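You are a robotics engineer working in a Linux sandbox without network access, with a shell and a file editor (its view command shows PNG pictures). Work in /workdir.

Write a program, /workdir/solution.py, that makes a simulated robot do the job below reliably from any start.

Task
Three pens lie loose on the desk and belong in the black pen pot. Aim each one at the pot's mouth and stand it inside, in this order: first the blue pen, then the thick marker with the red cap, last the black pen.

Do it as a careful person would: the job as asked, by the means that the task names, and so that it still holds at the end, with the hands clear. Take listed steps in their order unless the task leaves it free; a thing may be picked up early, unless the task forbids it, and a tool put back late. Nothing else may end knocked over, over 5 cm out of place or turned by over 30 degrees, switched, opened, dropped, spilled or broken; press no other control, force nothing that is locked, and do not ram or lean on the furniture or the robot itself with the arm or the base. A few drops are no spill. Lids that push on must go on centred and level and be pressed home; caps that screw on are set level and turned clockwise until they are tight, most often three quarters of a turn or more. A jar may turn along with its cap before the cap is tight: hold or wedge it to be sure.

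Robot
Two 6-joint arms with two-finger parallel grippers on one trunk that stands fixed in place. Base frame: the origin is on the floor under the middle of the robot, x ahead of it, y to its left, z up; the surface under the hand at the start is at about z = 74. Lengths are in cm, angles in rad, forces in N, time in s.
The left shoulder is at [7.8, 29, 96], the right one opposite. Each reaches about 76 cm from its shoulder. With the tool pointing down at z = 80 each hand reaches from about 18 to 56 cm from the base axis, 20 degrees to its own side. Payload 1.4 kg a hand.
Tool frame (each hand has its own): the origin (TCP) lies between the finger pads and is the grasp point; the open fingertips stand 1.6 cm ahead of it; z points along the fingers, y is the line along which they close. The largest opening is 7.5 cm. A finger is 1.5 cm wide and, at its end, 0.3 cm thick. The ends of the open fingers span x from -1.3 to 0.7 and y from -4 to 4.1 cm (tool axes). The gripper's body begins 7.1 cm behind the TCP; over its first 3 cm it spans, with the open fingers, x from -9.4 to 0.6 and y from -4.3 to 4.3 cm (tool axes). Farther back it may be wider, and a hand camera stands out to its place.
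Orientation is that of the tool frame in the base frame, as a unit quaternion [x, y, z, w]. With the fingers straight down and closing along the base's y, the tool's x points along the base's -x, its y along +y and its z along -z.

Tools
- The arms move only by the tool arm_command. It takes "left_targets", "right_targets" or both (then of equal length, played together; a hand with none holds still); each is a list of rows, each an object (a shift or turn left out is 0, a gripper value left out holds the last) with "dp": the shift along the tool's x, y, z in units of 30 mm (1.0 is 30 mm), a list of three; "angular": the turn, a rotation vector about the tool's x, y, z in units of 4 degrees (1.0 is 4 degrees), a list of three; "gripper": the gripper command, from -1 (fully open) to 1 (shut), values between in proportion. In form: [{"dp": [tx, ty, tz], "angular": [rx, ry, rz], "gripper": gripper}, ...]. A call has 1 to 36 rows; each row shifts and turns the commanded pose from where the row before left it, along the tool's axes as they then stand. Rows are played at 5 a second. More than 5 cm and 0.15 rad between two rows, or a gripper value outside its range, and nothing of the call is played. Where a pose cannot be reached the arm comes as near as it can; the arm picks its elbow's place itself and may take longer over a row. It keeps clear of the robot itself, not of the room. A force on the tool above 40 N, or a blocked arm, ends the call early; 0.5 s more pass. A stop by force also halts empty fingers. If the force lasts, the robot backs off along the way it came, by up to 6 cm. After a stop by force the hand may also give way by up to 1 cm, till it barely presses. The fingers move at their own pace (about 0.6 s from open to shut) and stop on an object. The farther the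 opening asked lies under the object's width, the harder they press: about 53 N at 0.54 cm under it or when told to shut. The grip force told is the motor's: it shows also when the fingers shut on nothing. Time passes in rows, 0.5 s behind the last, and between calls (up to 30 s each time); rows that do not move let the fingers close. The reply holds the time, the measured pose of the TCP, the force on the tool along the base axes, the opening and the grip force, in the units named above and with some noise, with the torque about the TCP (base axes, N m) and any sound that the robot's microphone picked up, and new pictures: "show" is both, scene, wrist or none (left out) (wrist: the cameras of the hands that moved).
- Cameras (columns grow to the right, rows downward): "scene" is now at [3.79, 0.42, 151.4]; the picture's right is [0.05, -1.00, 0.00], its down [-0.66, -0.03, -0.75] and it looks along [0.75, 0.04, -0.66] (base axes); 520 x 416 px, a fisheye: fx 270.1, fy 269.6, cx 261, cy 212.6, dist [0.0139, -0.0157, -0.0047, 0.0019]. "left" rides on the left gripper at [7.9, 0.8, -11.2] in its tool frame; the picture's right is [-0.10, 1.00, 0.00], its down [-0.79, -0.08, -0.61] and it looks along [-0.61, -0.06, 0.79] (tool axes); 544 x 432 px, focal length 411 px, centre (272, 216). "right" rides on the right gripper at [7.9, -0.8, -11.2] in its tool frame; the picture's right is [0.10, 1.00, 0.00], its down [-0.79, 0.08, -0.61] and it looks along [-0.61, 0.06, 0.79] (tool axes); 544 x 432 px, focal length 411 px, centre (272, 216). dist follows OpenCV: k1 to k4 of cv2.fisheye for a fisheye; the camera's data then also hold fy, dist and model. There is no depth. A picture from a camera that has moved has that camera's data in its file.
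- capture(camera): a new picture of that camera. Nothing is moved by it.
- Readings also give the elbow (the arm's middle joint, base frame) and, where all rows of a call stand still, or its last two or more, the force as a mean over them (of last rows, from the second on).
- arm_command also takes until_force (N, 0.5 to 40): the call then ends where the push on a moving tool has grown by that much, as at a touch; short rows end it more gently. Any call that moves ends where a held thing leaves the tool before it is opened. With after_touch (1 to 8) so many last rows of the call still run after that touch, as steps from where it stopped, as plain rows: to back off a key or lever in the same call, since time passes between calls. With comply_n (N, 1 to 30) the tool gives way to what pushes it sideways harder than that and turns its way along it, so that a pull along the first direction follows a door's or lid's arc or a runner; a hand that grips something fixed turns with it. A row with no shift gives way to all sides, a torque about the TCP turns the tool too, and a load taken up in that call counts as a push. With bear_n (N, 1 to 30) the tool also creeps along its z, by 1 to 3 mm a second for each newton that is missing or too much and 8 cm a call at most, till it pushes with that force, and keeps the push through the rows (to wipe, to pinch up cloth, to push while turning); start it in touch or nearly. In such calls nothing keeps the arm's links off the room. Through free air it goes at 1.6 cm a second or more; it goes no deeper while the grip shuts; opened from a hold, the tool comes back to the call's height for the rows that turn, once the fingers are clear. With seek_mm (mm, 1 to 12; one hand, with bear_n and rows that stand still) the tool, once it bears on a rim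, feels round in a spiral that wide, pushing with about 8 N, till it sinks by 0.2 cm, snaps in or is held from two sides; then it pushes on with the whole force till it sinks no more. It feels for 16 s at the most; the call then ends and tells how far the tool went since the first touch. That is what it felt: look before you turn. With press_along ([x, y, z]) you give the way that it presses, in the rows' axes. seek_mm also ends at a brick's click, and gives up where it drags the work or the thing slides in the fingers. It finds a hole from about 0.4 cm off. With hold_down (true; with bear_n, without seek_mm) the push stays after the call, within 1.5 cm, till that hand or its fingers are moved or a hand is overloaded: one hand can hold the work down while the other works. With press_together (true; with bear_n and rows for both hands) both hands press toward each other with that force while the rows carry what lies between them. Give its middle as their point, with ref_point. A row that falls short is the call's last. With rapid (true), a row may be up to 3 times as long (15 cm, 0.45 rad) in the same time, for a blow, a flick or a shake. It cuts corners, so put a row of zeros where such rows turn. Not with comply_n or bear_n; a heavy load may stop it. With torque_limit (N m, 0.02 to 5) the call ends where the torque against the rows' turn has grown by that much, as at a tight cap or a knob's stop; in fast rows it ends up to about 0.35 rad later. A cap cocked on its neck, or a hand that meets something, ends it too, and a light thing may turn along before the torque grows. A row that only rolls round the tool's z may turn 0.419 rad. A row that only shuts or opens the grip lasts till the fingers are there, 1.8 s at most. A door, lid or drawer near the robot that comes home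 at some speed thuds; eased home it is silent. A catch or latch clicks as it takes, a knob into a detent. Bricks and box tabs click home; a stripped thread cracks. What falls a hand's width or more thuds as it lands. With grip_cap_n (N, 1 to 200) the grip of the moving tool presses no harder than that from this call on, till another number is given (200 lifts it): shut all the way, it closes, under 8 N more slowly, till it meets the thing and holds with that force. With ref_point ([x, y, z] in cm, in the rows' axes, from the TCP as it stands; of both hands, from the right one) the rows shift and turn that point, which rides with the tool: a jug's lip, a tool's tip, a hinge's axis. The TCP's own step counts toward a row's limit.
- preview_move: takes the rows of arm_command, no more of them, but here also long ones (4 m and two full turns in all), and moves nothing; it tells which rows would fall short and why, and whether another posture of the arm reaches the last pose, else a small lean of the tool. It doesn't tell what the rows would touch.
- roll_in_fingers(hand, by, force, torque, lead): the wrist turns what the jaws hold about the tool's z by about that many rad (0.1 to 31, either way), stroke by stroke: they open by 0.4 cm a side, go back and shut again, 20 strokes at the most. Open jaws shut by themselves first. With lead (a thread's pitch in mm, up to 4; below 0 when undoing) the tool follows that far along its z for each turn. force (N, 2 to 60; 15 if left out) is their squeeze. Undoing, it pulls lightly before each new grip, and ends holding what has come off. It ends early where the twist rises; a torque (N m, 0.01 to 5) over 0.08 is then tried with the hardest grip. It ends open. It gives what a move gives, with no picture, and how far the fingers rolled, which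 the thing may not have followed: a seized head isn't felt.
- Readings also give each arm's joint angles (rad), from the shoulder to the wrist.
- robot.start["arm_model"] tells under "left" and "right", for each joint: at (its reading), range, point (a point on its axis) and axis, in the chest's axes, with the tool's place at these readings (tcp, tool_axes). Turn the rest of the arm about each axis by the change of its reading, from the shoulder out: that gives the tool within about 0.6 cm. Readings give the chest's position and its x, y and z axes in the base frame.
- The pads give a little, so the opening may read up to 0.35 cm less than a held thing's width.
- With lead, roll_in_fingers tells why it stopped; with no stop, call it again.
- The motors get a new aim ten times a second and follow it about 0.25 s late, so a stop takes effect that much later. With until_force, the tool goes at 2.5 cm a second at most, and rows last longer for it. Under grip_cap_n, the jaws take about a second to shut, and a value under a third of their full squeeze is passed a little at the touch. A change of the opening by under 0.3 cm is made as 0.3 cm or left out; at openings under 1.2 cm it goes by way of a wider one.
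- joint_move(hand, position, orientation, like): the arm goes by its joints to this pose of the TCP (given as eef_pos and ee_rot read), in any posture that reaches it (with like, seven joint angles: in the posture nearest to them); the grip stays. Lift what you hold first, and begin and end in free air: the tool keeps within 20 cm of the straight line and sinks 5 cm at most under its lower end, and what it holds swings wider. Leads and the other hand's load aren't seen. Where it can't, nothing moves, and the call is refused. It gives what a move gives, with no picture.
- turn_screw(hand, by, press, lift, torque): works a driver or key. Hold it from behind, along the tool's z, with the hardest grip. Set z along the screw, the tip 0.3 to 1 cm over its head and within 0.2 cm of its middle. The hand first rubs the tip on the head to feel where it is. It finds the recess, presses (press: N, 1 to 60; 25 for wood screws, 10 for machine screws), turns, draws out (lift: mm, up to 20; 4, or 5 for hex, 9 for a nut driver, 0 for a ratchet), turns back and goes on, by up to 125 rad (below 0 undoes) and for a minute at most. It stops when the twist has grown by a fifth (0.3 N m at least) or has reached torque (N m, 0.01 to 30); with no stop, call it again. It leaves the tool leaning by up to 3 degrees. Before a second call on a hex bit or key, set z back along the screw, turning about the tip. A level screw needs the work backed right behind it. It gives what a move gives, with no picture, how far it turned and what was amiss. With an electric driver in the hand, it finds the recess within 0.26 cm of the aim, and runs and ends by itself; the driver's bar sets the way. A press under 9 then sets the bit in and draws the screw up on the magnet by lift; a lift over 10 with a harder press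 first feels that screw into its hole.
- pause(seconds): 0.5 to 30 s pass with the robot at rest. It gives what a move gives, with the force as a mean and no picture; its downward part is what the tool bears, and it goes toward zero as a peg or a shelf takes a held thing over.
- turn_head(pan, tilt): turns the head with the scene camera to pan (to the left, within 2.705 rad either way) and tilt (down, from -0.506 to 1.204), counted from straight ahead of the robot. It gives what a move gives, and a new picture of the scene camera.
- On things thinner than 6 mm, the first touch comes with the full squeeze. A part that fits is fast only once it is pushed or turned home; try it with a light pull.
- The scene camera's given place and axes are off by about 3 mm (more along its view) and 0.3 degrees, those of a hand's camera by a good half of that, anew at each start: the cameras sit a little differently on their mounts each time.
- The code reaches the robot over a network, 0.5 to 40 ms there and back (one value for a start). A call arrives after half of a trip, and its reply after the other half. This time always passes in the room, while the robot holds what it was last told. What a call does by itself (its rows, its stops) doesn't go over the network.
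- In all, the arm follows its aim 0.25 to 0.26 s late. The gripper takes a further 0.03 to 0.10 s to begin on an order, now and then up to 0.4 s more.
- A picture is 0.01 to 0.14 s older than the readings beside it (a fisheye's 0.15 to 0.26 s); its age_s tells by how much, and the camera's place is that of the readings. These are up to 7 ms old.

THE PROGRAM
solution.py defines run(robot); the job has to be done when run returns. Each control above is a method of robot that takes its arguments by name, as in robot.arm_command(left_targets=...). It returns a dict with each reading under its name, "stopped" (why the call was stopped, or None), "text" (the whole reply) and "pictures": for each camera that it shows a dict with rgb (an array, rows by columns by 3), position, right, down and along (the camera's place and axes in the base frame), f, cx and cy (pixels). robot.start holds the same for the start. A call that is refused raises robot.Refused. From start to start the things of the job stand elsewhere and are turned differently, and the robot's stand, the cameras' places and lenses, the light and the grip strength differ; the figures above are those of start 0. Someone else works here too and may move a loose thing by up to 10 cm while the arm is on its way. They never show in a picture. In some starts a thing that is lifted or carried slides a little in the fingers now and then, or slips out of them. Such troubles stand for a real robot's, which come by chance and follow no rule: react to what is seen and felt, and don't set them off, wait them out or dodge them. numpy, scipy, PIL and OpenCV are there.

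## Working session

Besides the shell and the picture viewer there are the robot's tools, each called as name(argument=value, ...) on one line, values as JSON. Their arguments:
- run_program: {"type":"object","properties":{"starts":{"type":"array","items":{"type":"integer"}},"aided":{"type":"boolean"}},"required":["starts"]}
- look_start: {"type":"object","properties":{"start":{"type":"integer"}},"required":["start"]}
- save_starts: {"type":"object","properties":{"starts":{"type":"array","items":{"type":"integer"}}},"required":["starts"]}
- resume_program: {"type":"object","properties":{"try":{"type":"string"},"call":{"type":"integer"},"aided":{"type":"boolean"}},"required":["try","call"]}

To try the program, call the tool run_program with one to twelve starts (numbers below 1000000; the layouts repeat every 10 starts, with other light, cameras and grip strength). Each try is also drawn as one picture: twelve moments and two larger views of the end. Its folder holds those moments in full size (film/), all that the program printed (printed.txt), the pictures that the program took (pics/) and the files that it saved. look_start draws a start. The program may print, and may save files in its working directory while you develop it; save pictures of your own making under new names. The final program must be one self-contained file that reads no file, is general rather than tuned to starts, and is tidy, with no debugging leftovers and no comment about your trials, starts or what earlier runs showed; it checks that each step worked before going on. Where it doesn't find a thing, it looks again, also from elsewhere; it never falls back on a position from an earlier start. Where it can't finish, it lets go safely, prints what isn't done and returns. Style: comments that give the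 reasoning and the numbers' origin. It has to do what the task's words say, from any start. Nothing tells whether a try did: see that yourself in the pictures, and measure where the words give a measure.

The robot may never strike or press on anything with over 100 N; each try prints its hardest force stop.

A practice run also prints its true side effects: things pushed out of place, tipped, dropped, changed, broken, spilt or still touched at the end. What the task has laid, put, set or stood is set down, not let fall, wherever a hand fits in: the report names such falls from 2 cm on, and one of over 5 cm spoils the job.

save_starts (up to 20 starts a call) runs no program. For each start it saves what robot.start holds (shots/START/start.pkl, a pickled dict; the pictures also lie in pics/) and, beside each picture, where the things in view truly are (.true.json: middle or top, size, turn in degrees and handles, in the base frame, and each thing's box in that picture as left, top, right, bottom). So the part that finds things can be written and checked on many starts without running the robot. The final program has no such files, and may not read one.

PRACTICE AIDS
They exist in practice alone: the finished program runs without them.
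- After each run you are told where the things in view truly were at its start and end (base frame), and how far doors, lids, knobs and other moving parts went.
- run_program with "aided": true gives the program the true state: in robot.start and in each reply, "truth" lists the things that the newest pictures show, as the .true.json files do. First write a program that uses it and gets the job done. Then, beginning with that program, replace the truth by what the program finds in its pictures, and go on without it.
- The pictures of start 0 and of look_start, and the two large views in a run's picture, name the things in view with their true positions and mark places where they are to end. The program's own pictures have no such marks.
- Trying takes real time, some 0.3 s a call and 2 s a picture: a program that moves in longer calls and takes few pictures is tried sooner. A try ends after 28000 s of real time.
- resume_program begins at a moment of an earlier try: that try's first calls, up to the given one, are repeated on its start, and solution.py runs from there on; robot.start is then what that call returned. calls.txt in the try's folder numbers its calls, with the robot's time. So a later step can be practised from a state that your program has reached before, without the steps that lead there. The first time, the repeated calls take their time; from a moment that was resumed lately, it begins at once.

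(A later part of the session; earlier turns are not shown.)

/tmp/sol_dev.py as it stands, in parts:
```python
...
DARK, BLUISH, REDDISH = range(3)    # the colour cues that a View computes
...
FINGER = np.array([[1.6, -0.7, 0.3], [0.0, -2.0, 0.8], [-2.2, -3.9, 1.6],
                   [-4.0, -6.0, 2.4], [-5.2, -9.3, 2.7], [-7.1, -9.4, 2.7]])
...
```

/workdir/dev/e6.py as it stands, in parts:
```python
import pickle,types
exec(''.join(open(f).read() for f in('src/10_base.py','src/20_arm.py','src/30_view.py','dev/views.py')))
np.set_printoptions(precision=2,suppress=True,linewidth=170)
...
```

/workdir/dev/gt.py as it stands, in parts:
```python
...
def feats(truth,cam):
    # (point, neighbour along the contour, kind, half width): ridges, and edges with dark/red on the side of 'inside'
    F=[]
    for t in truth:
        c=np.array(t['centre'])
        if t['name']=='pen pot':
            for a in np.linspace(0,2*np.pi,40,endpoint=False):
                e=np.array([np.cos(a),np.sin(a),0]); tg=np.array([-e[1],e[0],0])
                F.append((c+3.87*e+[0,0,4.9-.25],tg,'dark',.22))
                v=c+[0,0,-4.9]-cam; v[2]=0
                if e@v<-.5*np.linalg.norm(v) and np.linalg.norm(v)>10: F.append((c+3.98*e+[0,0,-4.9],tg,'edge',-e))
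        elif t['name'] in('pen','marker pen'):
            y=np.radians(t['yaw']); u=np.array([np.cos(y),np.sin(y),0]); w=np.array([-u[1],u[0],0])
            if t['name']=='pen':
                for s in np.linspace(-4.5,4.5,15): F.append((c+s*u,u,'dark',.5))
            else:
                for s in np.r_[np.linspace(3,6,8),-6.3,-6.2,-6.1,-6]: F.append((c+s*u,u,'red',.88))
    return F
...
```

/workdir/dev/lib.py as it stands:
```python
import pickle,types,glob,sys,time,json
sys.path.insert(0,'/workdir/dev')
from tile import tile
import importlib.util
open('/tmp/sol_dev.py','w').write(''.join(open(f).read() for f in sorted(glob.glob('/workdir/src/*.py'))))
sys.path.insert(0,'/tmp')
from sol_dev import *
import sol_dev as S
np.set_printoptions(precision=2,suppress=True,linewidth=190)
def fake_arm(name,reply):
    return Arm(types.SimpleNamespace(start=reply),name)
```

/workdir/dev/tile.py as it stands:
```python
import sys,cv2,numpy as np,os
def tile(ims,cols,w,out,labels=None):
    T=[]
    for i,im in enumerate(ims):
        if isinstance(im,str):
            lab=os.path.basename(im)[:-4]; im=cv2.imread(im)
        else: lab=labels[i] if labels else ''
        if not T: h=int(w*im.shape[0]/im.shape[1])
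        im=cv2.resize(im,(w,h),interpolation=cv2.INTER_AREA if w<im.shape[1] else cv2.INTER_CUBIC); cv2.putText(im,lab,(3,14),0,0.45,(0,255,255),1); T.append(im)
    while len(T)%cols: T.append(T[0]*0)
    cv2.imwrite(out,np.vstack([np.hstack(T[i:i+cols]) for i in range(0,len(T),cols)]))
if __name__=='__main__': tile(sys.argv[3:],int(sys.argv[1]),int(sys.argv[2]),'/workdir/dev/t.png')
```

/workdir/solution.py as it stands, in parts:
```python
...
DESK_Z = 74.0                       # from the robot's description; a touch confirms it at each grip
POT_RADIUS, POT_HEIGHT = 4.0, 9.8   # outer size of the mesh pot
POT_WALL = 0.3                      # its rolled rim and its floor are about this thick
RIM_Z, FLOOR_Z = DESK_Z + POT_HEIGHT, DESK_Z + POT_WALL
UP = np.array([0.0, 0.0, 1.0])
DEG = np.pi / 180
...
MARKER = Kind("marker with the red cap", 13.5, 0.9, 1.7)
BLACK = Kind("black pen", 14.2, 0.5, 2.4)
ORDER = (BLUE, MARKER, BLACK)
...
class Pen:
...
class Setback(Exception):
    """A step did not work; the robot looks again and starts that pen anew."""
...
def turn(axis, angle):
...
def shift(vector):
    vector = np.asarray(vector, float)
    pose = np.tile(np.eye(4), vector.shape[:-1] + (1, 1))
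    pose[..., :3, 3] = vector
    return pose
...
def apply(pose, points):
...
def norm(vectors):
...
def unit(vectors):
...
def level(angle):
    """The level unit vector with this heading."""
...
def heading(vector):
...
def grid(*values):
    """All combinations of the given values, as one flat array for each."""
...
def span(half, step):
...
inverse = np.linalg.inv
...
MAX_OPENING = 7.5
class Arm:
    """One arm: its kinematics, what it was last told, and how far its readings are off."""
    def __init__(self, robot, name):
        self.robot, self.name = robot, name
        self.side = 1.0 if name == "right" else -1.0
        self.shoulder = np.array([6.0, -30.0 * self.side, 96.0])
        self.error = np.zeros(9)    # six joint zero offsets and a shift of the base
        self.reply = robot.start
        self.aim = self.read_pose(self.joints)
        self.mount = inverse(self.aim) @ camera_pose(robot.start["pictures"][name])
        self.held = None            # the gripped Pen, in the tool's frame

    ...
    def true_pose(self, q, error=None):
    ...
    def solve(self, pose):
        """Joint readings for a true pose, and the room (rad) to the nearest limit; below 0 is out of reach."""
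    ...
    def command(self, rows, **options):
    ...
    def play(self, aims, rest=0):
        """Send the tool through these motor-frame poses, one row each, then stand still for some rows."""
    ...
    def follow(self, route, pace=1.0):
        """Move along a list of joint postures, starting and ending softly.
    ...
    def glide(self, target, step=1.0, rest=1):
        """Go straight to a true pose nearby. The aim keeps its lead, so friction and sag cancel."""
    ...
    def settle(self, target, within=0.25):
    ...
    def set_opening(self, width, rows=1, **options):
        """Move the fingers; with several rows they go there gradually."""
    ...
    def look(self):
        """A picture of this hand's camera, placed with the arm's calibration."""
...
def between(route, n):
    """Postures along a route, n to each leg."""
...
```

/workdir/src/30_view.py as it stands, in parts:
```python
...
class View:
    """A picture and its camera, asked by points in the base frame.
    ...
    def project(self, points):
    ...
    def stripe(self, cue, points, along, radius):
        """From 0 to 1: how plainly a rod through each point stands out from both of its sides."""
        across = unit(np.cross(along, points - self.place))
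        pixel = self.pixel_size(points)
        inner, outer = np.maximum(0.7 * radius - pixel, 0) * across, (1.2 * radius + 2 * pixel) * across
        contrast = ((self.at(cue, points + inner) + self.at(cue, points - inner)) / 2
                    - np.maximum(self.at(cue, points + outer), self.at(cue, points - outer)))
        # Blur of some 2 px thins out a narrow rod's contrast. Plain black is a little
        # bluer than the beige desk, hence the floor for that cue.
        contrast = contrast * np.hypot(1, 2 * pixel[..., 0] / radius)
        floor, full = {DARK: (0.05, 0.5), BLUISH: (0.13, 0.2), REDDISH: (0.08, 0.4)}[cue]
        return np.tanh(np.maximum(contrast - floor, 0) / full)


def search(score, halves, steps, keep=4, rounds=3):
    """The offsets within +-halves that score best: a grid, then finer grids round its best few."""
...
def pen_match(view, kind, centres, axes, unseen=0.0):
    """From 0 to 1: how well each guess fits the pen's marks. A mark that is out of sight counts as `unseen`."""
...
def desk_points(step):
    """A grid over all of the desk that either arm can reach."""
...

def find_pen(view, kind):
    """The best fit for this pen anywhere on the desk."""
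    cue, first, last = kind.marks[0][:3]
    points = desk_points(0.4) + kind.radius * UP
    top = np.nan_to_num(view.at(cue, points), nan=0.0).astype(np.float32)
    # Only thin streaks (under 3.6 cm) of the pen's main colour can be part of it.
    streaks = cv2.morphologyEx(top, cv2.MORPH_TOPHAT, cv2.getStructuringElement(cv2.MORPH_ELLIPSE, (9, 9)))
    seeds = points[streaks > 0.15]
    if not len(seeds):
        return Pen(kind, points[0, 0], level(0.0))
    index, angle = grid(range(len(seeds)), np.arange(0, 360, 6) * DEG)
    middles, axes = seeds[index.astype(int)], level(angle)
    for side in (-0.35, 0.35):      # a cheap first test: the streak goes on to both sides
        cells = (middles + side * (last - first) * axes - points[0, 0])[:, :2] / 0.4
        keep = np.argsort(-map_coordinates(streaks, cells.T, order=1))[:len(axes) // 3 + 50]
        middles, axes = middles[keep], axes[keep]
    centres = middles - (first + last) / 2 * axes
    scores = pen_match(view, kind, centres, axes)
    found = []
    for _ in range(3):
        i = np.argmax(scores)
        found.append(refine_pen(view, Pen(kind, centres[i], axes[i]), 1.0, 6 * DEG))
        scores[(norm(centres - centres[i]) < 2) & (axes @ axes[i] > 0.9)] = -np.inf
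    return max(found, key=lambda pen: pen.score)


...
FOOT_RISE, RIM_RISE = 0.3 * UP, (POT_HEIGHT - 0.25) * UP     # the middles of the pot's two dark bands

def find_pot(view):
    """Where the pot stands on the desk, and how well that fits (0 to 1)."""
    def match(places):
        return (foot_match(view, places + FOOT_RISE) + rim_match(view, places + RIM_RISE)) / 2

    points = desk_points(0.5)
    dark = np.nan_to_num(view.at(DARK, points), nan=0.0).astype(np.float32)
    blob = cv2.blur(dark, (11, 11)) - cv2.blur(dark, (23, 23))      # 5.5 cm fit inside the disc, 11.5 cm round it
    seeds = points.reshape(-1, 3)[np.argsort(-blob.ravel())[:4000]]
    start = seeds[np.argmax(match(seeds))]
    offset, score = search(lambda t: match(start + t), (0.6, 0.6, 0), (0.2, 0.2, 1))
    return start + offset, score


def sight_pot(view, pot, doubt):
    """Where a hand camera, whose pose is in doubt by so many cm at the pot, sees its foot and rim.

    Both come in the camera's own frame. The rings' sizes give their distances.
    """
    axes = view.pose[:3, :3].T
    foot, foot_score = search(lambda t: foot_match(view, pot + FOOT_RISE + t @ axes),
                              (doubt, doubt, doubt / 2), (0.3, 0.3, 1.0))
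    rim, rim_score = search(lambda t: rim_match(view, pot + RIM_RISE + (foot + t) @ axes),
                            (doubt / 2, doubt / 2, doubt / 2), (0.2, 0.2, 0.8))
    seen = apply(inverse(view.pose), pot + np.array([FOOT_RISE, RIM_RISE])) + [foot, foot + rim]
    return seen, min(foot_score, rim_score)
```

View /workdir/dev/t.png

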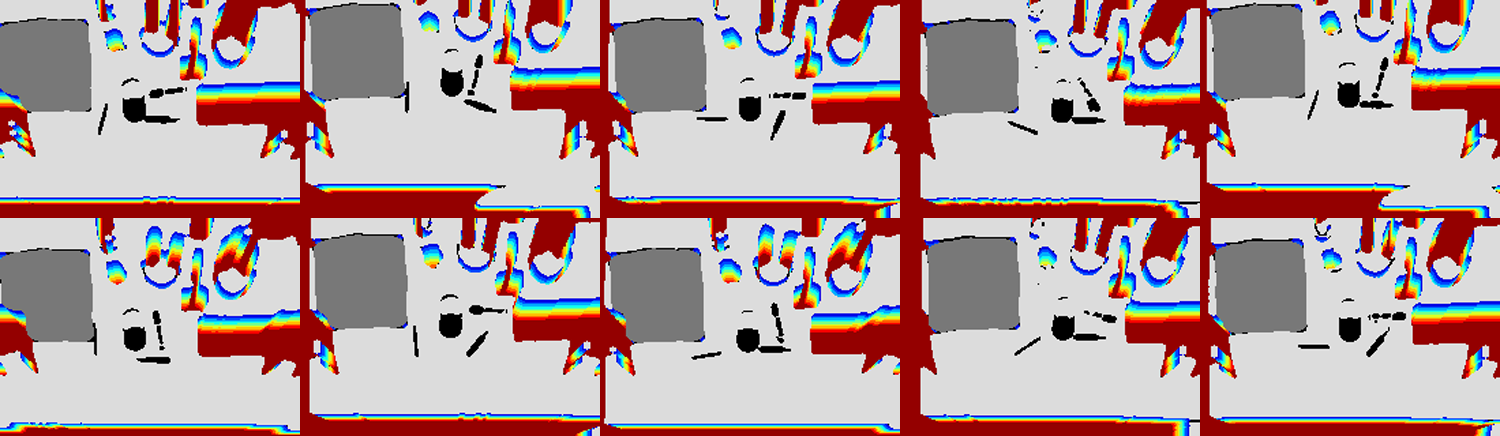

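```bash
cd /workdir; cat > src/40_map.py <<'E'


# ------------------------------------------------------- what else is around

def disc(size):
    return cv2.getStructuringElement(cv2.MORPH_ELLIPSE, (size, size))


def wider_than(mask, cells):
    return cv2.morphologyEx(mask.astype(np.uint8), cv2.MORPH_OPEN, disc(cells))


class DeskMap:
    """Where the desk is free and where other things stand, from the head's picture.

    There is no depth, so heights go by the kind of thing: keyboard, sponge and cables
    are under 3.5 cm, and a pale, bluish patch is the mug of 9.5 cm.
    """

    STEP, LOW, TALL = 0.5, 3.5, 10.0

    def __init__(self, view):
        self.eye = view.place
        self.points = desk_points(self.STEP)
        cues = np.stack([view.at(cue, self.points) for cue in (DARK, BLUISH, REDDISH)], -1).astype(np.float32)
        cues = cv2.GaussianBlur(np.nan_to_num(cues), (0, 0), 0.7)
        # The brighter half of the area is nearly all desk. Lamp and screen light it
        # unevenly, so its colour is then followed from place to place, over some 8 cm.
        odd = cues - np.median(cues[cues[..., DARK] < np.median(cues[..., DARK])], axis=0)
        for slack in (1.5, 1.2, 1.0):
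            bare = ((odd[..., DARK] < 0.3 * slack) & (odd[..., BLUISH] < 0.035 * slack)
                    & (odd[..., BLUISH] > -0.2) & (np.abs(odd[..., REDDISH]) < 0.15))
            weight = bare.astype(np.float32)
            odd = cues - (cv2.GaussianBlur(cues * weight[..., None], (0, 0), 16)
                          / (cv2.GaussianBlur(weight, (0, 0), 16)[..., None] + 1e-9))
        # Coffee stains are a little darker and browner than the desk; a wide deep blue patch is the cloth.
        stain = ((odd[..., DARK] < 0.6) & (odd[..., BLUISH] < -0.02) & (odd[..., BLUISH] > -0.2)
                 & (odd[..., REDDISH] > 0.01) & (odd[..., REDDISH] < 0.15))
        cloth = cv2.dilate(wider_than(odd[..., BLUISH] > 0.4, 11), disc(7)) > 0
        self.flat = bare | stain | cloth
        # The mug's shaded side and handle have the desk's colour; they reach 4 cm past its pale patch.
        self.tall = cv2.dilate(wider_than((odd[..., BLUISH] > 0.035) & (odd[..., DARK] < 0.4) & ~cloth, 6), disc(17))
        _, labels = cv2.connectedComponents(wider_than(bare | stain, 5))
        self.top = labels == np.argmax(np.bincount(labels[labels > 0], minlength=2))    # not the floor beyond the edge
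        self.from_low = self.from_tall = self.from_any = None

    def at(self, layer, points):
        cells = (points[..., :2] - self.points[0, 0, :2]) / self.STEP
        return map_coordinates(layer.astype(np.float32), np.moveaxis(cells, -1, 0), order=1, mode="nearest")

    def apart_from(self, pot, pens):
        """Work out the distances to everything but the pot and the pens, whose shapes are known better."""
        axis = pot + np.linspace(0, POT_HEIGHT + 3, 9)[:, None] * UP
        hidden = self.eye + (axis - self.eye) * (self.eye[2] - DESK_Z) / (self.eye[2] - axis[:, 2:])
        known = [norm(self.points[:, :, None, :2] - centres[:, :2]).min(-1) < radius for centres, radius in
                 [(hidden, POT_RADIUS + 1.8)] + [(pen.points(15), pen.kind.radius + 1.2) for pen in pens]]
        low = wider_than(~np.any([self.flat] + known, axis=0), 3)
        taken = ~np.any([self.top] + known[1:], axis=0)
        taken[0] = True
        self.from_low, self.from_tall, self.from_any = (
            self.STEP * cv2.distanceTransform((mask == 0).astype(np.uint8), cv2.DIST_L2, 5)
            for mask in (low, self.tall, taken))

    def freedom(self, centres, axes):
        """The share of a loop round each pen, 2 cm off, that lies on flat ground."""
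        along, across = np.r_[span(7.5, 1.5), span(7.5, 1.5), -8.5, 8.5], np.r_[[-2] * 11, [2] * 11, 0, 0]
        loop = centres[:, None] + along[:, None] * axes[:, None] + across[:, None] * np.cross(UP, axes)[:, None]
        return self.at(self.flat, loop).mean(1)


def beside_or_above(beside, above):
    """The distance to an upright block, from those to its side and to its top."""
    return np.where((beside > 0) & (above > 0), np.hypot(beside, above), np.maximum(beside, above))


def from_pen(points, pen):
    along = np.clip((points - pen.centre) @ pen.axis, -pen.kind.length / 2, pen.kind.length / 2)
    return norm(points - pen.centre - along[..., None] * pen.axis) - pen.kind.radius


def hand_spheres(arm, opening):
    """The hand's outline as rows of x, y, z and radius in the tool's frame."""
    fingers = [(x, side * (opening / 2 + thick), z, 0) for z, back, thick in FINGER for side in (-1, 1)
               for x in np.linspace(back, 0.7, int((0.7 - back) / 3) + 2)]
    body = [(x, y, z, 0) for x in np.linspace(-9.4, 0.6, 4) for y in (-4.3, 0, 4.3) for z in (-7.1, -9.5)]
    wrist = [(-4.4, 0, z, 4.2) for z in (-12, -16, -20, -24)]
    camera = [(8.7, -0.9 * arm.side, -12.3, 2.3), (5.5, 0, -12.5, 1), (3, 0, -12.7, 1)]     # a cube on a stalk
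    return np.array(fingers + body + wrist + camera)


def short_of(value, wanted):
    """A cost that is 0 where the value suffices and 1 where it is nil."""
    return np.maximum(1 - value / wanted, 0) ** 2


class Room:
    """What is known of the desk, and how well a pose of a hand keeps clear of it."""

    def __init__(self):
        self.map = None
        self.pot = None
        self.lying = {}     # Kind: Pen on the desk
        self.standing = {}  # Kind: Pen in the pot

    def gaps(self, poses, spheres, target=None):
        """For each pose the least gap to the pot with its pens, to other things, and to the desk."""
        points, radii = apply(poses, spheres[:, :3]), spheres[:, 3]
        height = points[..., 2] - DESK_Z
        pot = [beside_or_above(norm(points[..., :2] - self.pot[:2]) - POT_RADIUS, height - POT_HEIGHT)]
        pot += [from_pen(points, pen) for pen in self.standing.values()]
        other = [np.hypot(self.map.at(layer, points), np.maximum(height - top, 0))
                 for layer, top in ((self.map.from_low, DeskMap.LOW), (self.map.from_tall, DeskMap.TALL))]
        other += [from_pen(points, pen) for kind, pen in self.lying.items() if kind is not target]
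        return ((np.min(pot, axis=0) - radii).min(-1), (np.min(other, axis=0) - radii).min(-1),
                (height - radii)[..., spheres[:, 2] < -4.5].min(-1))    # the fingertips may touch the desk
E
cat > src/50_plan.py <<'E'


# ------------------------------------------------------------------ planning
# A pen is gripped across, with its long end toward the tool's +x, the camera's side.
# Raising the wrist then stands it up, and leaves the hand beside the pot's mouth rather
# than over it, which the arm could not reach. A cost of about 1 is a tight fit.

FINGER_GAP = 1.0    # room between each open finger and the pen
LOOK_HEIGHTS = (8.0, 3.5)
HOVER = 3.0         # the pen's foot above the rim while it is aimed


def overhead(arm, poses, height):
    """Poses this much higher; past 3.5 cm they also draw in, as the arm reaches less far up there."""
    inward = -level(heading(poses[..., :3, 3] - arm.shoulder))
    return shift(height * UP + 0.35 * max(height - 3.5, 0) * inward) @ poses


def grip_pose(kind, centre, bearing, along, tilt, lean):
    """The tool at a lying pen, its lowest fingertip corner on the desk.

    The tool's x has this bearing; it grips `along` from the pen's middle, tilted along the pen and leaning across.
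    """
    tip_height = 0.7 * np.abs(np.sin(tilt)) + kind.radius * np.abs(np.sin(lean))
    depth = 1.6 - (kind.radius - tip_height) / (np.cos(tilt) * np.cos(lean))    # where the pen crosses the tool's z
    return (shift(centre + np.asarray(along)[..., None] * level(bearing)) @ turn("z", bearing + np.pi)
            @ turn("y", np.pi) @ turn("x", lean) @ turn("y", tilt) @ shift(-np.asarray(depth)[..., None] * UP))


def desk_cost(room, arm, kind, poses):
    """How tight it is to come down to these poses at the desk."""
    path = np.stack([poses] + [overhead(arm, poses, height) for height in LOOK_HEIGHTS])
    slack = arm.solve(path)[1].min(0)
    cost = np.where(slack > 0.03, 1.5 * short_of(slack, 0.2), np.inf)
    ok = np.isfinite(cost)
    if ok.any():
        spheres = hand_spheres(arm, 2 * (kind.radius + FINGER_GAP))
        pot, other, desk = (gap.min(0) for gap in room.gaps(path[:, ok], spheres, kind))
        cost[ok] += 6 * short_of(pot, 2.5) + 4 * short_of(other, 1.2) + 8 * short_of(desk, 3.5)
    return cost


@dataclass
class Grip:
    arm: Arm
    flip: float     # the tool's x against the pen's axis: 0 or pi
    along: float
    tilt: float
    lean: float
    cost: float

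    def pose(self, pen):
        return grip_pose(pen.kind, pen.centre, heading(pen.axis) + self.flip, self.along, self.tilt, self.lean)


def plan_grip(room, arms, pen, for_pot):
    """The best grip: at one end and fit for standing the pen up, or else anywhere, just to move it."""
    end = pen.kind.length / 2 - pen.kind.hold
    # Leaning lifts one fingertip off the desk, so the thin pens allow less of it.
    leans = span(20 if pen.kind is MARKER else 10, 5) * DEG
    if for_pot:     # tilted by 15 degrees, the fingers later slope up and away from the rim
        flip, along, tilt, lean = grid((0, np.pi), (-end,), np.arange(5, 21, 5) * DEG, leans)
        wish = 0.3 * ((tilt - 15 * DEG) / (10 * DEG)) ** 2
    else:
        flip, along, tilt, lean = grid((0, np.pi), span(end, end / 2), np.arange(-40, 21, 5) * DEG, leans)
        wish = 0.3 * (tilt / (30 * DEG)) ** 2 + 0.15 * (along / end) ** 2
    wish = wish + (lean / leans[-1]) ** 2
    poses = grip_pose(pen.kind, pen.centre, heading(pen.axis) + flip, along, tilt, lean)
    grips = []
    for arm in arms:
        cost = wish + desk_cost(room, arm, pen.kind, poses)
        i = np.argmin(cost)
        grips.append(Grip(arm, flip[i], along[i], tilt[i], lean[i], cost[i]))
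    return min(grips, key=lambda grip: grip.cost)


def held_frame(held):
    """In the tool's frame: a frame at the held pen's middle, with x toward its end on the camera's side."""
    x = held.axis * np.sign(held.axis[0])
    y = unit(np.array([0.0, 1.0, 0.0]) - x[1] * x)
    frame = shift(held.centre)
    frame[:3, :3] = np.c_[x, y, np.cross(x, y)]
    return frame


def plan_lay_down(room, arm, next_arms):
    """The tool's pose for laying the held pen on free desk, where it is easy to grip for the pot."""
    kind = arm.held.kind
    x, y, bearing = grid(np.arange(26, 58, 3), span(28, 4), np.arange(0, 360, 20) * DEG)
    centres = np.c_[x, y, np.full_like(x, DESK_Z + kind.radius)]
    points = centres[:, None] + span(7, 3.5)[:, None] * level(bearing)[:, None]
    free = np.min([room.map.at(room.map.from_any, points)]
                  + [from_pen(points, pen) for pen in room.lying.values()], axis=(0, 2))
    keep = free > min(3.0, 0.7 * free.max())
    centres, bearing, free = centres[keep], bearing[keep], free[keep]
    poses = shift(centres) @ turn("z", bearing + np.pi) @ turn("y", np.pi) @ inverse(held_frame(arm.held))
    regrip = np.min([desk_cost(room, other, kind,
                               grip_pose(kind, centres, bearing + flip, kind.hold - kind.length / 2, 15 * DEG, 0.0))
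                     + 0.3 * (other is not arm) for other in next_arms for flip in (0, np.pi)], axis=0)
    # A pen may roll a little when it is let go, so it should lie 8 cm from the desk's edge and from other things.
    cost = (desk_cost(room, arm, kind, poses) + np.minimum(regrip, 20) + 2 * short_of(free, 8.0)
            + 0.15 * norm(arm.solve(poses)[0] - arm.joints))
    if not np.isfinite(cost).any():
        raise Setback("there is no free place to lay the pen down")
    return poses[np.argmin(cost)]


@dataclass
class Entry:
    """A straight way into the pot."""
    foot: np.ndarray    # where it meets the pot's floor
    bearing: float      # where the fingers point, and the pen's top leans
    lean: float
    cost: float

    @property
    def down(self):
        return -np.cos(self.lean) * UP - np.sin(self.lean) * level(self.bearing)

    def pose(self, held, height):
        """The tool's pose with the held pen on this line, its foot so high above the floor."""
        return upright_pose(held, self.foot - self.down * height / np.cos(self.lean), self.bearing, self.lean)


def upright_pose(held, foot, bearing, lean):
    return (shift(foot) @ turn("z", bearing) @ turn("y", np.pi / 2 + lean)
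            @ shift([-held.kind.length / 2, 0, 0]) @ inverse(held_frame(held)))


def plan_entry(room, arm, held):
    """The way into the pot that keeps farthest from its wall and from the pens already there.

    The pen leans a little away from the hand, so that once let go it rests on the far rim, clear of the fingers.
    """
    depth = RIM_Z - FLOOR_Z
    x, y, swing, lean = grid(span(2.4, 0.4), span(2.4, 0.4), np.arange(-15, 46, 15) * DEG, np.array([4, 8, 13, 20]) * DEG)
    bearing = heading(room.pot - arm.shoulder) + arm.side * swing
    heights = np.linspace(0, depth + 4.5, 10)
    line = (np.c_[room.pot[0] + x, room.pot[1] + y, np.full_like(x, FLOOR_Z)][:, None]
            + heights[:, None] * (UP + np.tan(lean)[:, None] * level(bearing))[:, None])
    wall = POT_RADIUS - POT_WALL - held.kind.radius - norm(line[..., :2] - room.pot[:2])
    # Coming in from the side leaves the head's view of the pot open.
    cost = (4 * short_of(wall[:, np.argmin(abs(heights - depth))], 2.0) + 2 * short_of(wall[:, 0], 1.5)
            + 0.1 * ((swing - 20 * DEG) / (20 * DEG)) ** 2 + 0.1 * ((lean - 8 * DEG) / (5 * DEG)) ** 2
            + 0.01 * (x ** 2 + y ** 2))
    for pen in room.standing.values():
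        cost += 2 * short_of(from_pen(line, pen).min(1) - held.kind.radius, 1.2)
    low, high = (upright_pose(held, line[:, i], bearing, lean) for i in (0, -1))
    slack = np.minimum(arm.solve(low)[1], arm.solve(high)[1])
    cost = np.where(slack > 0.03, cost + 1.5 * short_of(slack, 0.2), np.inf)
    best = np.argsort(cost)[:800]
    pot, other, desk = room.gaps(low[best], hand_spheres(arm, 2 * held.kind.radius + 1.0))
    cost = cost[best] + 4 * short_of(pot, 1.2) + 2 * short_of(other, 1.2) + 8 * short_of(desk, 3.0)
    i = best[np.argmin(cost)]
    return Entry(line[i, 0], bearing[i], lean[i], cost.min())


def plan_view(room, arm, target, swing, dip, distance, roll):
    """A posture whose camera looks at the target from about this side (degrees) and distance."""
    more = np.stack(grid(span(45, 15), span(15, 7.5), span(12, 4), span(45, 15)))
    cost = np.sum((more / [[25], [10], [6], [30]]) ** 2, axis=0)
    swing, dip, distance, roll = more + [[swing], [dip], [distance], [roll]]
    # The target goes 9 degrees above the picture's middle, where the fingers hide nothing.
    poses = (shift(target) @ turn("z", heading(target - arm.shoulder) + arm.side * swing * DEG)
             @ turn("y", np.pi / 2 + dip * DEG) @ shift(-distance[:, None] * UP)
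             @ turn("z", np.pi / 2 + arm.side * roll * DEG) @ turn("x", -9 * DEG) @ inverse(arm.mount))
    q, slack = arm.solve(poses)
    cost[(slack < 0.08) | (poses[:, 2, 3] < RIM_Z + 7)] = np.inf    # above the tops of pens in the pot
    if not np.isfinite(cost).any():
        raise Setback(f"the {arm.name} hand can't look there")
    return q[np.argmin(cost)]


def plan_route(room, arm, goal):
    """Postures from here to the goal: straight if that is clear by 3 cm, else over the top."""
    spheres = hand_spheres(arm, arm.opening)
    if arm.held:
        spheres = np.r_[spheres, np.c_[arm.held.points(), np.full(9, arm.held.kind.radius)]]

    def raised(q, height):
        higher, slack = arm.solve(overhead(arm, arm.true_pose(q), height))
        return higher if slack > 0 else q - [0, height / 50, 0, 0, 0, 0]    # the hand is some 50 cm from the shoulder

    routes = []
    for first, second in itertools.product((0, 6, 12, 18), repeat=2):
        route = [arm.joints] + [raised(q, h) for q, h in ((arm.joints, first), (goal, second)) if h] + [goal]
        poses = arm.true_pose(between(route, 12))
        lowest = (apply(poses, spheres[:, :3])[..., 2] - spheres[:, 3]).min(-1) - DESK_Z
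        gap = np.min([*room.gaps(poses, spheres), lowest], axis=0)
        routes.append((30 * max(min(3.0, gap[0], gap[-1]) - gap.min(), 0) + first + second, route))
    return min(routes, key=lambda item: item[0])[1]
E
cat > src/60_job.py <<'E'


# ------------------------------------------------------------------- the job

HEAD_TILT = 0.98    # puts the middle of the desk in the middle of the head's picture
GRIP_FORCE = 30     # N; ample for 20 g, and it holds a pen against the light push on the pot's floor
PEN_FOUND, POT_FOUND = 0.45, 0.45   # matches; a plain view gives 0.6 to 0.9, clutter under 0.4

# How large the arm's errors are expected to be: the wrist joints account for the 2 to 6 degrees.
ERROR_SPREAD = np.r_[np.array([2, 1.5, 1.5, 5, 2, 3]) * DEG, 1.5, 1.5, 1.5]


class Job:
    def __init__(self, robot):
        self.robot = robot
        self.arms = [Arm(robot, "right"), Arm(robot, "left")]
        self.room = Room()
        self.sightings = {arm: [] for arm in self.arms}

    # -- moving about

    def travel(self, arm, goal, pace=1.0):
        if np.abs(goal - arm.joints).max() > 0.03:
            arm.follow(plan_route(self.room, arm, goal) if self.room.map else [arm.joints, goal], pace)

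    def park(self, arm, x=26.0, aside=32.0):
        """High in front of its shoulder, the hand is out of the head's view and the other hand's way."""
        self.travel(arm, arm.solve(shift([x, -aside * arm.side, 100]) @ turn("y", np.pi - 0.15))[0])
        if not arm.held and arm.opening < MAX_OPENING - 0.3:
            arm.set_opening(MAX_OPENING)

    def touch_down(self, arm, target, down, before, beyond):
        """Feel along a line for the ground that is expected at the target. Returns how far past the target it was.

        Friction drowns a light touch in the force reading. But the arm is soft, about 5 N for each cm
        that it is held back, so a touch shows as the tool staying behind its aim: 0.45 cm are some 2.5 N.
        """
        arm.glide(shift(-before * down) @ target)
        behind = 0.0
        for _ in range(int((before + beyond) / 0.35) + 6):
            off = arm.pose[:3, 3] - target[:3, 3]
            if behind > 0.45 or off @ down > beyond:
                break
            arm.play([shift(0.35 * down - 0.5 * (off - (off @ down) * down)) @ arm.aim])
            gone = (arm.pose[:3, 3] - target[:3, 3] - off) @ down
            behind = behind + 0.35 - gone if gone < 0.25 else 0.0
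        return (arm.pose[:3, 3] - target[:3, 3]) @ down

    # -- looking

    def head_view(self):
        return View(self.robot.capture(camera="scene")["pictures"]["scene"])

    def note_pot(self, view):
        """Update the pot's place from the head's view. Returns whether it was found."""
        room = self.room
        pot, score = find_pot(view)
        if score < POT_FOUND:
            return False
        if room.pot is None or norm(pot - room.pot) > 0.4:
            room.standing = {kind: pen.moved(shift(pot - room.pot)) for kind, pen in room.standing.items()}
            room.pot = pot
        return True

    def survey(self):
        """Find the pot and the loose pens with the head, with the hands drawn back further if need be."""
        room = self.room
        for x in (26.0, 21.0, 30.0):
            for arm in self.arms:
                self.park(arm, x)
            view = self.head_view()
            if self.note_pot(view):
                break
        else:
            raise Setback("the pot is not to be seen")
        desk = DeskMap(view)
        pens = [find_pen(view, kind, desk) for kind in ORDER if kind not in room.standing]
        room.lying = {pen.kind: pen for pen in pens if pen.score > PEN_FOUND}
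        desk.apart_from(room.pot, room.lying.values())
        room.map = desk

    def seek_pen(self, kind):
        """Look over the desk with the hands, from the sides, for a pen that the head does not see."""
        for arm in self.arms:
            self.calibrate(arm)
            for ahead, aside in ((6, 0), (-14, 10), (4, 22)):
                target = self.room.pot + [ahead, -aside * arm.side, 0]
                self.travel(arm, plan_view(self.room, arm, target, 20, 55, 44, 0))
                pen = find_pen(arm.look(), kind, self.room.map)
                if pen.score > PEN_FOUND:
                    self.park(arm)
                    self.room.lying[kind] = pen
                    self.room.map.apart_from(self.room.pot, self.room.lying.values())
                    return pen
            self.park(arm)
        raise Setback(f"the {kind.name} is not to be seen")

    def sight(self, arm):
        """Look at the pot with this hand and with the head, and fit the arm's errors so that they agree.

        Returns both views.
        """
        arm.command([{}], show="both")
        head = View(arm.reply["pictures"]["scene"])
        pot_seen = self.note_pot(head)
        sightings = self.sightings[arm]
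        seen, score = sight_pot(arm.view(arm.reply), self.room.pot, 2.0 if len(sightings) > 1 else 4.0)
        if score > 0.35:
            sightings.append((arm.joints, self.room.pot + np.array([FOOT_RISE, RIM_RISE]), seen))

            def misfit(error):
                rows = [error / ERROR_SPREAD]
                for q, points, local in sightings:
                    expected = apply(inverse(arm.true_pose(q, error) @ arm.mount), points)
                    # Directions are good to a pixel or two (0.003 rad), distances to about 0.4 cm.
                    rows += [(unit(expected) - unit(local)).ravel() / 0.003, (norm(expected) - norm(local)) / 0.4]
                return np.concatenate(rows)

            arm.error = least_squares(misfit, arm.error, loss="soft_l1", f_scale=2, x_scale=ERROR_SPREAD).x
        return head, arm.view(arm.reply)

    def calibrate(self, arm):
        """Three looks at the pot, with the wrist turned very differently, tell the joints' offsets apart."""
        for side in ((-20, 60, 33, 40), (0, 50, 33, -50), (45, 50, 38, -10), (20, 45, 40, 20), (-30, 50, 38, 0)):
            if len(self.sightings[arm]) >= 3:
                return
            self.travel(arm, plan_view(self.room, arm, self.room.pot + 2 * UP, *side))
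            self.sight(arm)

    # -- handling a pen

    def pick(self, grip, pen):
        arm, kind = grip.arm, pen.kind
        self.travel(arm, arm.solve(overhead(arm, grip.pose(pen), LOOK_HEIGHTS[0]))[0])
        # The hand's own camera guides the way down: from two heights, and again while the pen seems to shift.
        for step in range(4):
            found = refine_pen(arm.look(), pen, 2.5 if step == 0 else 1.2, (12 if step == 0 else 6) * DEG, unseen=0.4)
            if found.score < PEN_FOUND:
                raise Setback(f"the {kind.name} is no longer where it was seen")
            moved, pen = norm(found.centre - pen.centre), found
            if step and moved < 0.6:
                break
            if step == 0:
                arm.set_opening(2 * (kind.radius + FINGER_GAP))
            arm.glide(overhead(arm, grip.pose(pen), LOOK_HEIGHTS[1]))
        past = self.touch_down(arm, grip.pose(pen), -UP, 1.0, 2.0)
        if abs(past) > 1.8:
            raise Setback(f"the fingertips did not meet the desk beside the {kind.name}")
        arm.set_opening(0.0, grip_cap_n=GRIP_FORCE)
        self.check_grip(arm, kind)
        # The fingers have centred the pen, and it is as high above their tips as it was planned.
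        slid = (arm.pose[:3, 3] - grip.pose(pen)[:3, 3]) @ pen.axis
        arm.held = pen.moved(inverse(shift(slid * pen.axis) @ grip.pose(pen)))
        self.room.lying.pop(kind, None)
        arm.glide(overhead(arm, arm.pose, 5.0))
        self.check_grip(arm, kind)

    @staticmethod
    def check_grip(arm, kind):
        # The pads give by up to 0.35 cm, and a clip adds up to 0.3 cm.
        if not -0.45 < arm.opening - 2 * kind.radius < 0.5:
            raise Setback(f"the {kind.name} is not in the fingers")

    def lay_down(self, arm, next_arms):
        held = arm.held
        pose = plan_lay_down(self.room, arm, next_arms)
        self.travel(arm, arm.solve(overhead(arm, pose, 4.0))[0], pace=0.8)
        self.check_grip(arm, held.kind)
        self.touch_down(arm, pose, -UP, 1.0, 2.0)
        pen = self.room.lying[held.kind] = held.moved(pose)
        self.let_go(arm, 2 * FINGER_GAP)
        arm.glide(overhead(arm, arm.pose, 6.0))
        return pen

    @staticmethod
    def let_go(arm, play):
        width = 2 * arm.held.kind.radius + play
        arm.held = None
        arm.set_opening(width)

    def find_held(self, views, arm):
        """Where the pen really is in the hand: it may have slid or swung, and the readings are off."""
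        pose, held = arm.pose, arm.held
        frame = held_frame(held)[:3, :3]

        def guesses(t):
            swing = turn("y", t[:, 3])      # about the line between the pads, on which the TCP lies
            return apply(swing, held.centre) + t[:, :3] @ frame.T, apply(swing, held.axis)

        def match(t):
            centres, axes = guesses(t)
            fits = [pen_match(view, held.kind, apply(pose, centres), axes @ pose[:3, :3].T, 0.2) for view in views]
            return np.mean(fits, axis=0) - 0.02 * np.sum((t / [1.5, 1.2, 1.2, 12 * DEG]) ** 2, axis=1)

        best, score = search(match, (2.1, 1.6, 1.6, 16 * DEG), (0.7, 0.4, 0.4, 4 * DEG))
        centres, axes = guesses(best[None])
        return Pen(held.kind, centres[0], axes[0], score)

    def find_standing(self, views, kind):
        """The best fit for this pen between the pot's floor and its mouth, either way up."""
        inner = POT_RADIUS - kind.radius

        def guesses(t, way_up):
            foot = self.room.pot + np.c_[t[:, :2], np.full(len(t), POT_WALL)]
            axes = unit(np.c_[t[:, 2:] - t[:, :2], np.full(len(t), RIM_Z - FLOOR_Z)])
            return foot + kind.length / 2 * axes, way_up * axes

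        def match(t, way_up):
            scores = np.full(len(t), -1.0)
            inside = (norm(t[:, :2]) < inner) & (norm(t[:, 2:]) < inner)
            scores[inside] = np.mean([pen_match(view, kind, *guesses(t[inside], way_up)) for view in views], axis=0)
            return scores

        found = []
        for way_up in (1, -1):
            best, score = search(lambda t: match(t, way_up), [inner] * 4, (0.9, 0.9, 0.5, 0.5))
            centres, axes = guesses(best[None], way_up)
            found.append(Pen(kind, centres[0], axes[0], score))
        return max(found, key=lambda pen: pen.score)

    def watch(self, arm):
        """Bring this hand where it sees the pot from the side, steeply enough to have bare desk behind a pen."""
        self.travel(arm, plan_view(self.room, arm, self.room.pot + 7 * UP, 40, 45, 43, 0))

    def stand(self, arm):
        room, kind = self.room, arm.held.kind
        watcher = self.arms[1 - self.arms.index(arm)]
        self.watch(watcher)
        depth = RIM_Z - FLOOR_Z
        entry = plan_entry(room, arm, arm.held)
        self.travel(arm, arm.solve(entry.pose(arm.held, depth + HOVER + 1.5))[0], pace=0.8)
        for _ in range(5):
            arm.settle(entry.pose(arm.held, depth + HOVER))
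            self.check_grip(arm, kind)
            pot = room.pot
            views = self.sight(watcher)
            if norm(room.pot - pot) > 0.5:
                self.watch(watcher)
                entry = plan_entry(room, arm, arm.held)
                self.travel(arm, arm.solve(entry.pose(arm.held, depth + HOVER + 1.5))[0], pace=0.8)
                continue
            found = self.find_held(views, arm)
            change = norm(found.points(2) - arm.held.points(2)).max()
            arm.held = found
            if change < 0.8:
                break
        arm.glide(entry.pose(arm.held, depth + 1.0))
        arm.glide(entry.pose(arm.held, depth - 3.0))
        self.find_held(self.sight(watcher), arm)
        self.touch_down(arm, entry.pose(arm.held, 0.0), entry.down, 1.2, 1.2)
        self.sight(watcher)
        self.let_go(arm, 1.2)
        arm.glide(shift(3 * UP - 4 * level(entry.bearing)) @ arm.pose)
        self.park(arm)
        views = self.sight(watcher)
        for other in [*room.standing, kind]:
            room.standing[other] = self.find_standing(views, other)

    def put_away(self, kind):
        room = self.room
        self.survey()
        for arm in self.arms[::-1]:
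            if len(self.sightings[arm]) < 3:
                self.calibrate(arm)
                self.park(arm)
        pen = room.lying.get(kind) or self.seek_pen(kind)
        usual = pen.moved(inverse(Grip(None, 0.0, kind.hold - kind.length / 2, 15 * DEG, 0.0, 0.0).pose(pen)))
        able = [arm for arm in self.arms if np.isfinite(plan_entry(room, arm, usual).cost)]
        grip, any_grip = plan_grip(room, able, pen, True), plan_grip(room, self.arms, pen, False)
        if grip.cost > any_grip.cost + 0.8:
            self.pick(any_grip, pen)
            pen = self.lay_down(any_grip.arm, able)
            grip = plan_grip(room, able, pen, True)
            if grip.arm is not any_grip.arm:
                self.park(any_grip.arm)
        self.pick(grip, pen)
        self.stand(grip.arm)

    def recover(self):
        for arm in self.arms:
            if arm.held and arm.opening < 2 * arm.held.kind.radius - 0.45:
                arm.held = None
            if arm.held:
                self.lay_down(arm, self.arms)
            elif arm.pose[2, 3] < DESK_Z + 6:
                arm.set_opening(arm.opening + 1.0)
                arm.glide(overhead(arm, arm.pose, 5.0))

    def run(self):
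        self.robot.turn_head(pan=0.0, tilt=HEAD_TILT)
        for _ in range(8):
            left = [kind for kind in ORDER if kind not in self.room.standing]
            if not left:
                break
            try:
                self.recover()
                self.put_away(left[0])
            except Setback as setback:
                print(f"Trying again: {setback}.")
        for arm in self.arms:
            self.park(arm)


def run(robot):
    Job(robot).run()
E
python3 - <<'E'
s=open('src/30_view.py').read()
s=s.replace("DARK: (0.05, 0.5), BLUISH: (0.13, 0.2), REDDISH: (0.08, 0.4)","DARK: (0.05, 0.7), BLUISH: (0.08, 0.25), REDDISH: (0.08, 0.4)")
s=s.replace("def find_pen(view, kind):","def find_pen(view, kind, desk):")
s=s.replace("cv2.getStructuringElement(cv2.MORPH_ELLIPSE, (9, 9))","disc(9)")
s=s.replace("    scores = pen_match(view, kind, centres, axes)\n","    scores = pen_match(view, kind, centres, axes) * desk.freedom(centres, axes)\n")
s=s.replace("""        found.append(refine_pen(view, Pen(kind, centres[i], axes[i]), 1.0, 6 * DEG))
""","""        pen = refine_pen(view, Pen(kind, centres[i], axes[i]), 1.0, 6 * DEG)
        if kind is BLACK:   # black streaks abound among the headphones, but those don't lie free
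            pen.score *= desk.freedom(pen.centre[None], pen.axis[None])[0] ** 1.5
        found.append(pen)
""")
open('src/30_view.py','w').write(s)
E
cat > dev/trace.py <<'E'


# ---- development tracing
import pickle as _pk, traceback as _tb
np.set_printoptions(precision=2,suppress=True,linewidth=220)
_LOG=[]; _ST={'t':0,'truth':None,'n':0}
def _fmt(x):
    if isinstance(x,Pen): return f'<{x.kind.name[:5]} {x.centre} {x.axis} s{x.score:.2f}>'
    if isinstance(x,Grip): return f'<grip {x.arm.name} flip{x.flip:.0f} al{x.along:.1f} t{x.tilt/DEG:.0f} l{x.lean/DEG:.0f} c{x.cost:.2f}>'
    if isinstance(x,Entry): return f'<entry {x.foot} b{x.bearing/DEG:.0f} l{x.lean/DEG:.0f} c{x.cost:.2f}>'
    if isinstance(x,Arm): return f'{x.name}@{x.pose[:3,3]} w{x.opening}'
    if isinstance(x,(tuple,list)): return ' '.join(_fmt(y) for y in x)
    if isinstance(x,np.ndarray): return str(x[:3,3] if x.shape==(4,4) else x.ravel())
    if isinstance(x,(float,np.floating)): return '%.2f'%x
    if isinstance(x,(bool,np.bool_)): return str(x)
    return ''
def _wrap(owner,name,extra=None):
    f=owner[name] if isinstance(owner,dict) else getattr(owner,name)
    def g(*a,**k):
        r=f(*a,**k); print(f"[{_ST['n']} t{_ST['t']:.0f}] {name}",_fmt([x for x in a if isinstance(x,Arm)]),'->',_fmt(r),extra(a,r) if extra else ''); return r
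    owner.__setitem__(name,g) if isinstance(owner,dict) else setattr(owner,name,g)
def _true(p):
    T=[t for t in (_ST['truth'] or []) if t['name']==('marker pen' if p.kind is MARKER else 'pen')]
    if not T: return ''
    t=min(T,key=lambda t:norm(t['centre']-p.centre)); return f"| est {p.centre} tilt {np.degrees(np.arcsin(abs(p.axis[2]))):.0f} true-est {t['centre']-p.centre} yaw {t.get('yaw')} tilt {t.get('tilt')} z {t.get('foot_top_z')}"
_G=globals()
for _n in('find_pot','find_pen','plan_grip','plan_entry','plan_lay_down'): _wrap(_G,_n)
_wrap(_G,'sight_pot')
for _n,_e in(('touch_down',None),('sight',lambda a,r:np.r_[a[1].error[:6]/DEG,a[1].error[6:]]),('pick',lambda a,r:_fmt([a[1].arm,a[1].arm.held])),
   ('find_held',lambda a,r:'was '+_fmt([x.held for x in a if isinstance(x,Arm)])+_true(r.moved([x.pose for x in a if isinstance(x,Arm)][0]))),('find_standing',lambda a,r:_true(r))):
    _wrap(_G if _n in _G else Job if hasattr(Job,_n) else Arm,_n,_e)
_rp=refine_pen
def refine_pen(view,pen,*a,**k):
    r=_rp(view,pen,*a,**k)
    if 'unseen' in k: print(f"[{_ST['n']}] refine",_fmt(r),'moved',r.centre-pen.centre,'%.1f deg'%np.degrees(np.cross(pen.axis,r.axis)[2]))
    return r
class _Rec:
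    def __init__(s,r): s._r=r; s.start=r.start; s.Refused=r.Refused
    def __getattr__(s,n):
        def f(**k):
            r=getattr(s._r,n)(**k); _ST['n']+=1; _ST['t']=r.get('t',_ST['t']); _ST['truth']=r.get('truth')
            J=_ST.get('job'); st=None
            if J and r.get('pictures'):
                pk=lambda p:p and (ORDER.index(p.kind),p.centre,p.axis)
                st=dict(err={a.name:a.error for a in J.arms},held={a.name:pk(a.held) for a in J.arms},pot=J.room.pot,standing=[pk(p) for p in J.room.standing.values()],lying=[pk(p) for p in J.room.lying.values()])
            _LOG.append((n,k,r,st))
            odd=[l for l in r['text'].split('\n') if not l.startswith(('left_','right_','t:','chest','head pan','left joints','right joints','taken'))]
            if odd: print(f"[{_ST['n']} t{_ST['t']:.0f}] TEXT",odd)
            return r
        return f
def run(robot):
    _LOG.append(('start',{},robot.start,None))
    try:
        _ST['job']=Job(_Rec(robot)); _ST['job'].run()
    except Exception: print('CRASH',_tb.format_exc())
    finally:
        _pk.dump(_LOG,open('log.pkl','wb')); print('.\n'*0+' '*2500+'end')
E
cat > dev/build.sh <<'E'
cd /workdir; if [ "$1" = final ]; then cat src/*.py > solution.py; else cat src/*.py dev/trace.py > solution.py; fi; python3 -c "import solution"
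E
sh dev/build.sh; df -h /workdir | tail -1
cat > dev/e12.py <<'E'
from lib import *
for s in range(20,30):
    L=pickle.load(open(f'runs/004_start{s}/log.pkl','rb')); v=View(L[1][2]['pictures']['scene']); pot=find_pot(v)[0]; m=DeskMap(v)
    ps=[find_pen(v,k,m) for k in ORDER]; M=np.zeros(v.cues.shape[1:],np.uint8); uv=v.project(ps[2].points(2)).astype(int); cv2.line(M,tuple(uv[0]),tuple(uv[1]),1,9); v.cues[:,M>0]=np.nan
    print(s,['%.2f'%p.score for p in ps],'%.2f'%find_pen(v,BLACK,m).score)
    for h in('right','left'):
        V=[r for t,hh,r in L if t=='cal' and hh==h]; a=fake_arm(h,V[0]); J=Job.__new__(Job); J.room=Room(); J.room.pot=pot; J.sightings={a:[]}; J.note_pot=lambda v:True; a.command=lambda *x,**k:None; o=''
        for r in V:
            r['pictures']['scene']=L[1][2]['pictures']['scene']; a.reply=r
            seen,sc=sight_pot(a.view(r),pot,2. if len(J.sightings[a])>1 else 4.); d=apply(a.view(r).pose,seen)-pot-[FOOT_RISE,RIM_RISE]; o+=' %.2f(%.1f,%.1f)'%(sc,*norm(d)); J.sight(a)
        print('  ',h[0],o,np.r_[a.error[:6]/DEG,a.error[6:]])
E
python3 dev/e12.py
```

```text
/dev/vda        252G  1.6G   80G   2% /
20 ['0.91', '0.73', '0.91'] 0.52
   r  0.49(2.0,1.6) 0.52(1.9,1.4) 0.46(2.0,1.2) 0.50(1.4,1.4) [ 0.38  1.3  -0.67 -3.72 -1.3   2.06 -1.35 -0.67  1.3 ]
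   l  0.49(1.6,0.6) 0.44(1.6,1.0) 0.39(1.9,0.6) 0.51(2.2,0.4) [-0.23  0.42  0.69 -1.64 -0.14  0.93 -0.12  0.22  0.54]
21 ['0.67', '0.58', '0.78'] 0.54
   r  0.47(3.0,1.4) 0.37(2.9,1.2) 0.51(2.0,1.2) 0.49(1.3,1.4) [-0.79  1.36 -0.41  3.12 -2.32 -4.7   1.36  0.19  0.69]
   l  0.47(1.8,1.3) 0.40(1.9,0.9) 0.39(1.8,0.3) 0.49(2.2,0.4) [-0.06  0.81  0.42 -2.13 -0.24 -3.85 -0.16  0.12  1.07]
22 ['0.82', '0.61', '0.81'] 0.46
   r  0.46(2.3,1.8) 0.45(1.1,1.2) 0.49(1.9,0.5) 0.53(2.0,0.6) [ 0.24  1.78 -0.98 -4.7  -1.11  0.5  -1.62 -0.74  1.05]
   l  0.46(1.8,0.8) 0.50(1.4,1.4) 0.42(1.9,0.5) 0.52(2.0,0.4) [ 0.49  1.31 -0.33 -1.92  1.53  1.37 -0.4  -0.08  1.17]
23 ['0.78', '0.67', '0.88'] 0.49
   r  0.49(1.9,1.1) 0.51(1.4,1.1) 0.51(1.9,0.8) 0.53(2.1,0.8) [ 0.59  1.06 -1.42 -1.55  0.21 -3.41 -0.97 -0.1   0.23]
   l  0.47(3.3,1.8) 0.48(1.5,1.6) 0.29(1.9,0.9) 0.47(2.0,1.0) [-0.12  1.69 -2.94  3.27  1.43  0.1  -0.14  0.18 -0.05]
24 ['0.72', '0.58', '0.85'] 0.56
   r  0.33(3.9,2.5) 0.34(4.1,2.7) 0.30(4.4,2.6) 0.31(4.1,2.8) [0. 0. 0. 0. 0. 0. 0. 0. 0.]
   l  0.49(2.4,1.1) 0.48(1.6,1.5) 0.38(1.9,0.9) 0.46(2.1,0.8) [-0.1   0.75  0.41 -1.27  0.45  4.83 -0.26  0.21  1.15]
25 ['0.87', '0.73', '0.81'] 0.50
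   r  0.45(1.9,1.0) 0.45(1.7,1.6) 0.48(1.9,0.8) 0.44(1.9,0.8) [ 0.06  1.2  -0.12 -3.4  -0.22  3.95 -0.82 -0.6   1.17]
   l  0.33(4.3,2.8) 0.48(4.2,2.9) 0.39(2.5,0.8) 0.48(2.3,0.8) [-0.3  -0.1   1.26  4.69  1.65  5.08  2.97 -1.05 -0.09]
26 ['0.87', '0.71', '0.90'] 0.58
   r  0.50(2.8,1.5) 0.50(1.2,1.1) 0.45(1.8,0.7) 0.49(1.9,0.6) [-0.87  1.59  0.2   0.88 -0.46  3.    1.13  0.08  1.1 ]
   l  0.47(2.5,1.1) 0.51(1.6,0.9) 0.41(1.9,0.9) 0.51(2.1,0.8) [ 0.17  0.48  0.37 -1.19  0.2  -0.45  0.59 -0.48  0.71]
27 ['0.81', '0.63', '0.85'] 0.54
   r  0.48(2.1,0.9) 0.49(1.7,0.9) 0.50(1.9,0.9) 0.53(2.1,1.1) [-0.7   0.75 -0.61  0.11 -2.3  -0.27  0.64 -0.07  0.31]
   l  0.49(2.9,1.5) 0.43(1.7,0.7) 0.27(1.9,0.9) 0.48(2.0,0.9) [-0.76  1.71 -1.77  3.79  0.71 -4.56  1.25 -0.23  0.22]
28 ['0.65', '0.60', '0.82'] 0.49
   r  0.39(3.0,1.6) 0.47(1.5,0.5) 0.41(1.9,1.0) 0.46(1.9,0.6) [-0.72  1.18 -0.48  3.98 -1.36 -0.11  1.35  0.17  0.3 ]
   l  0.36(3.8,2.4) 0.48(1.7,1.2) 0.31(2.0,1.1) 0.48(2.2,1.5) [-1.17  1.94 -3.34  5.73 -1.56 -0.26  0.94  0.1  -0.31]
29 ['0.81', '0.66', '0.88'] 0.42
   r  0.49(2.4,1.1) 0.42(1.6,0.7) 0.49(1.7,0.9) 0.52(2.0,0.8) [-0.6   0.57 -0.32  2.52 -1.82 -4.21  0.48 -0.11 -0.1 ]
   l  0.48(1.7,0.9) 0.49(1.4,1.5) 0.45(1.9,0.6) 0.47(1.8,0.5) [ 0.92  0.85 -0.9  -2.64  1.05 -0.13 -1.54  0.27  0.39]
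```

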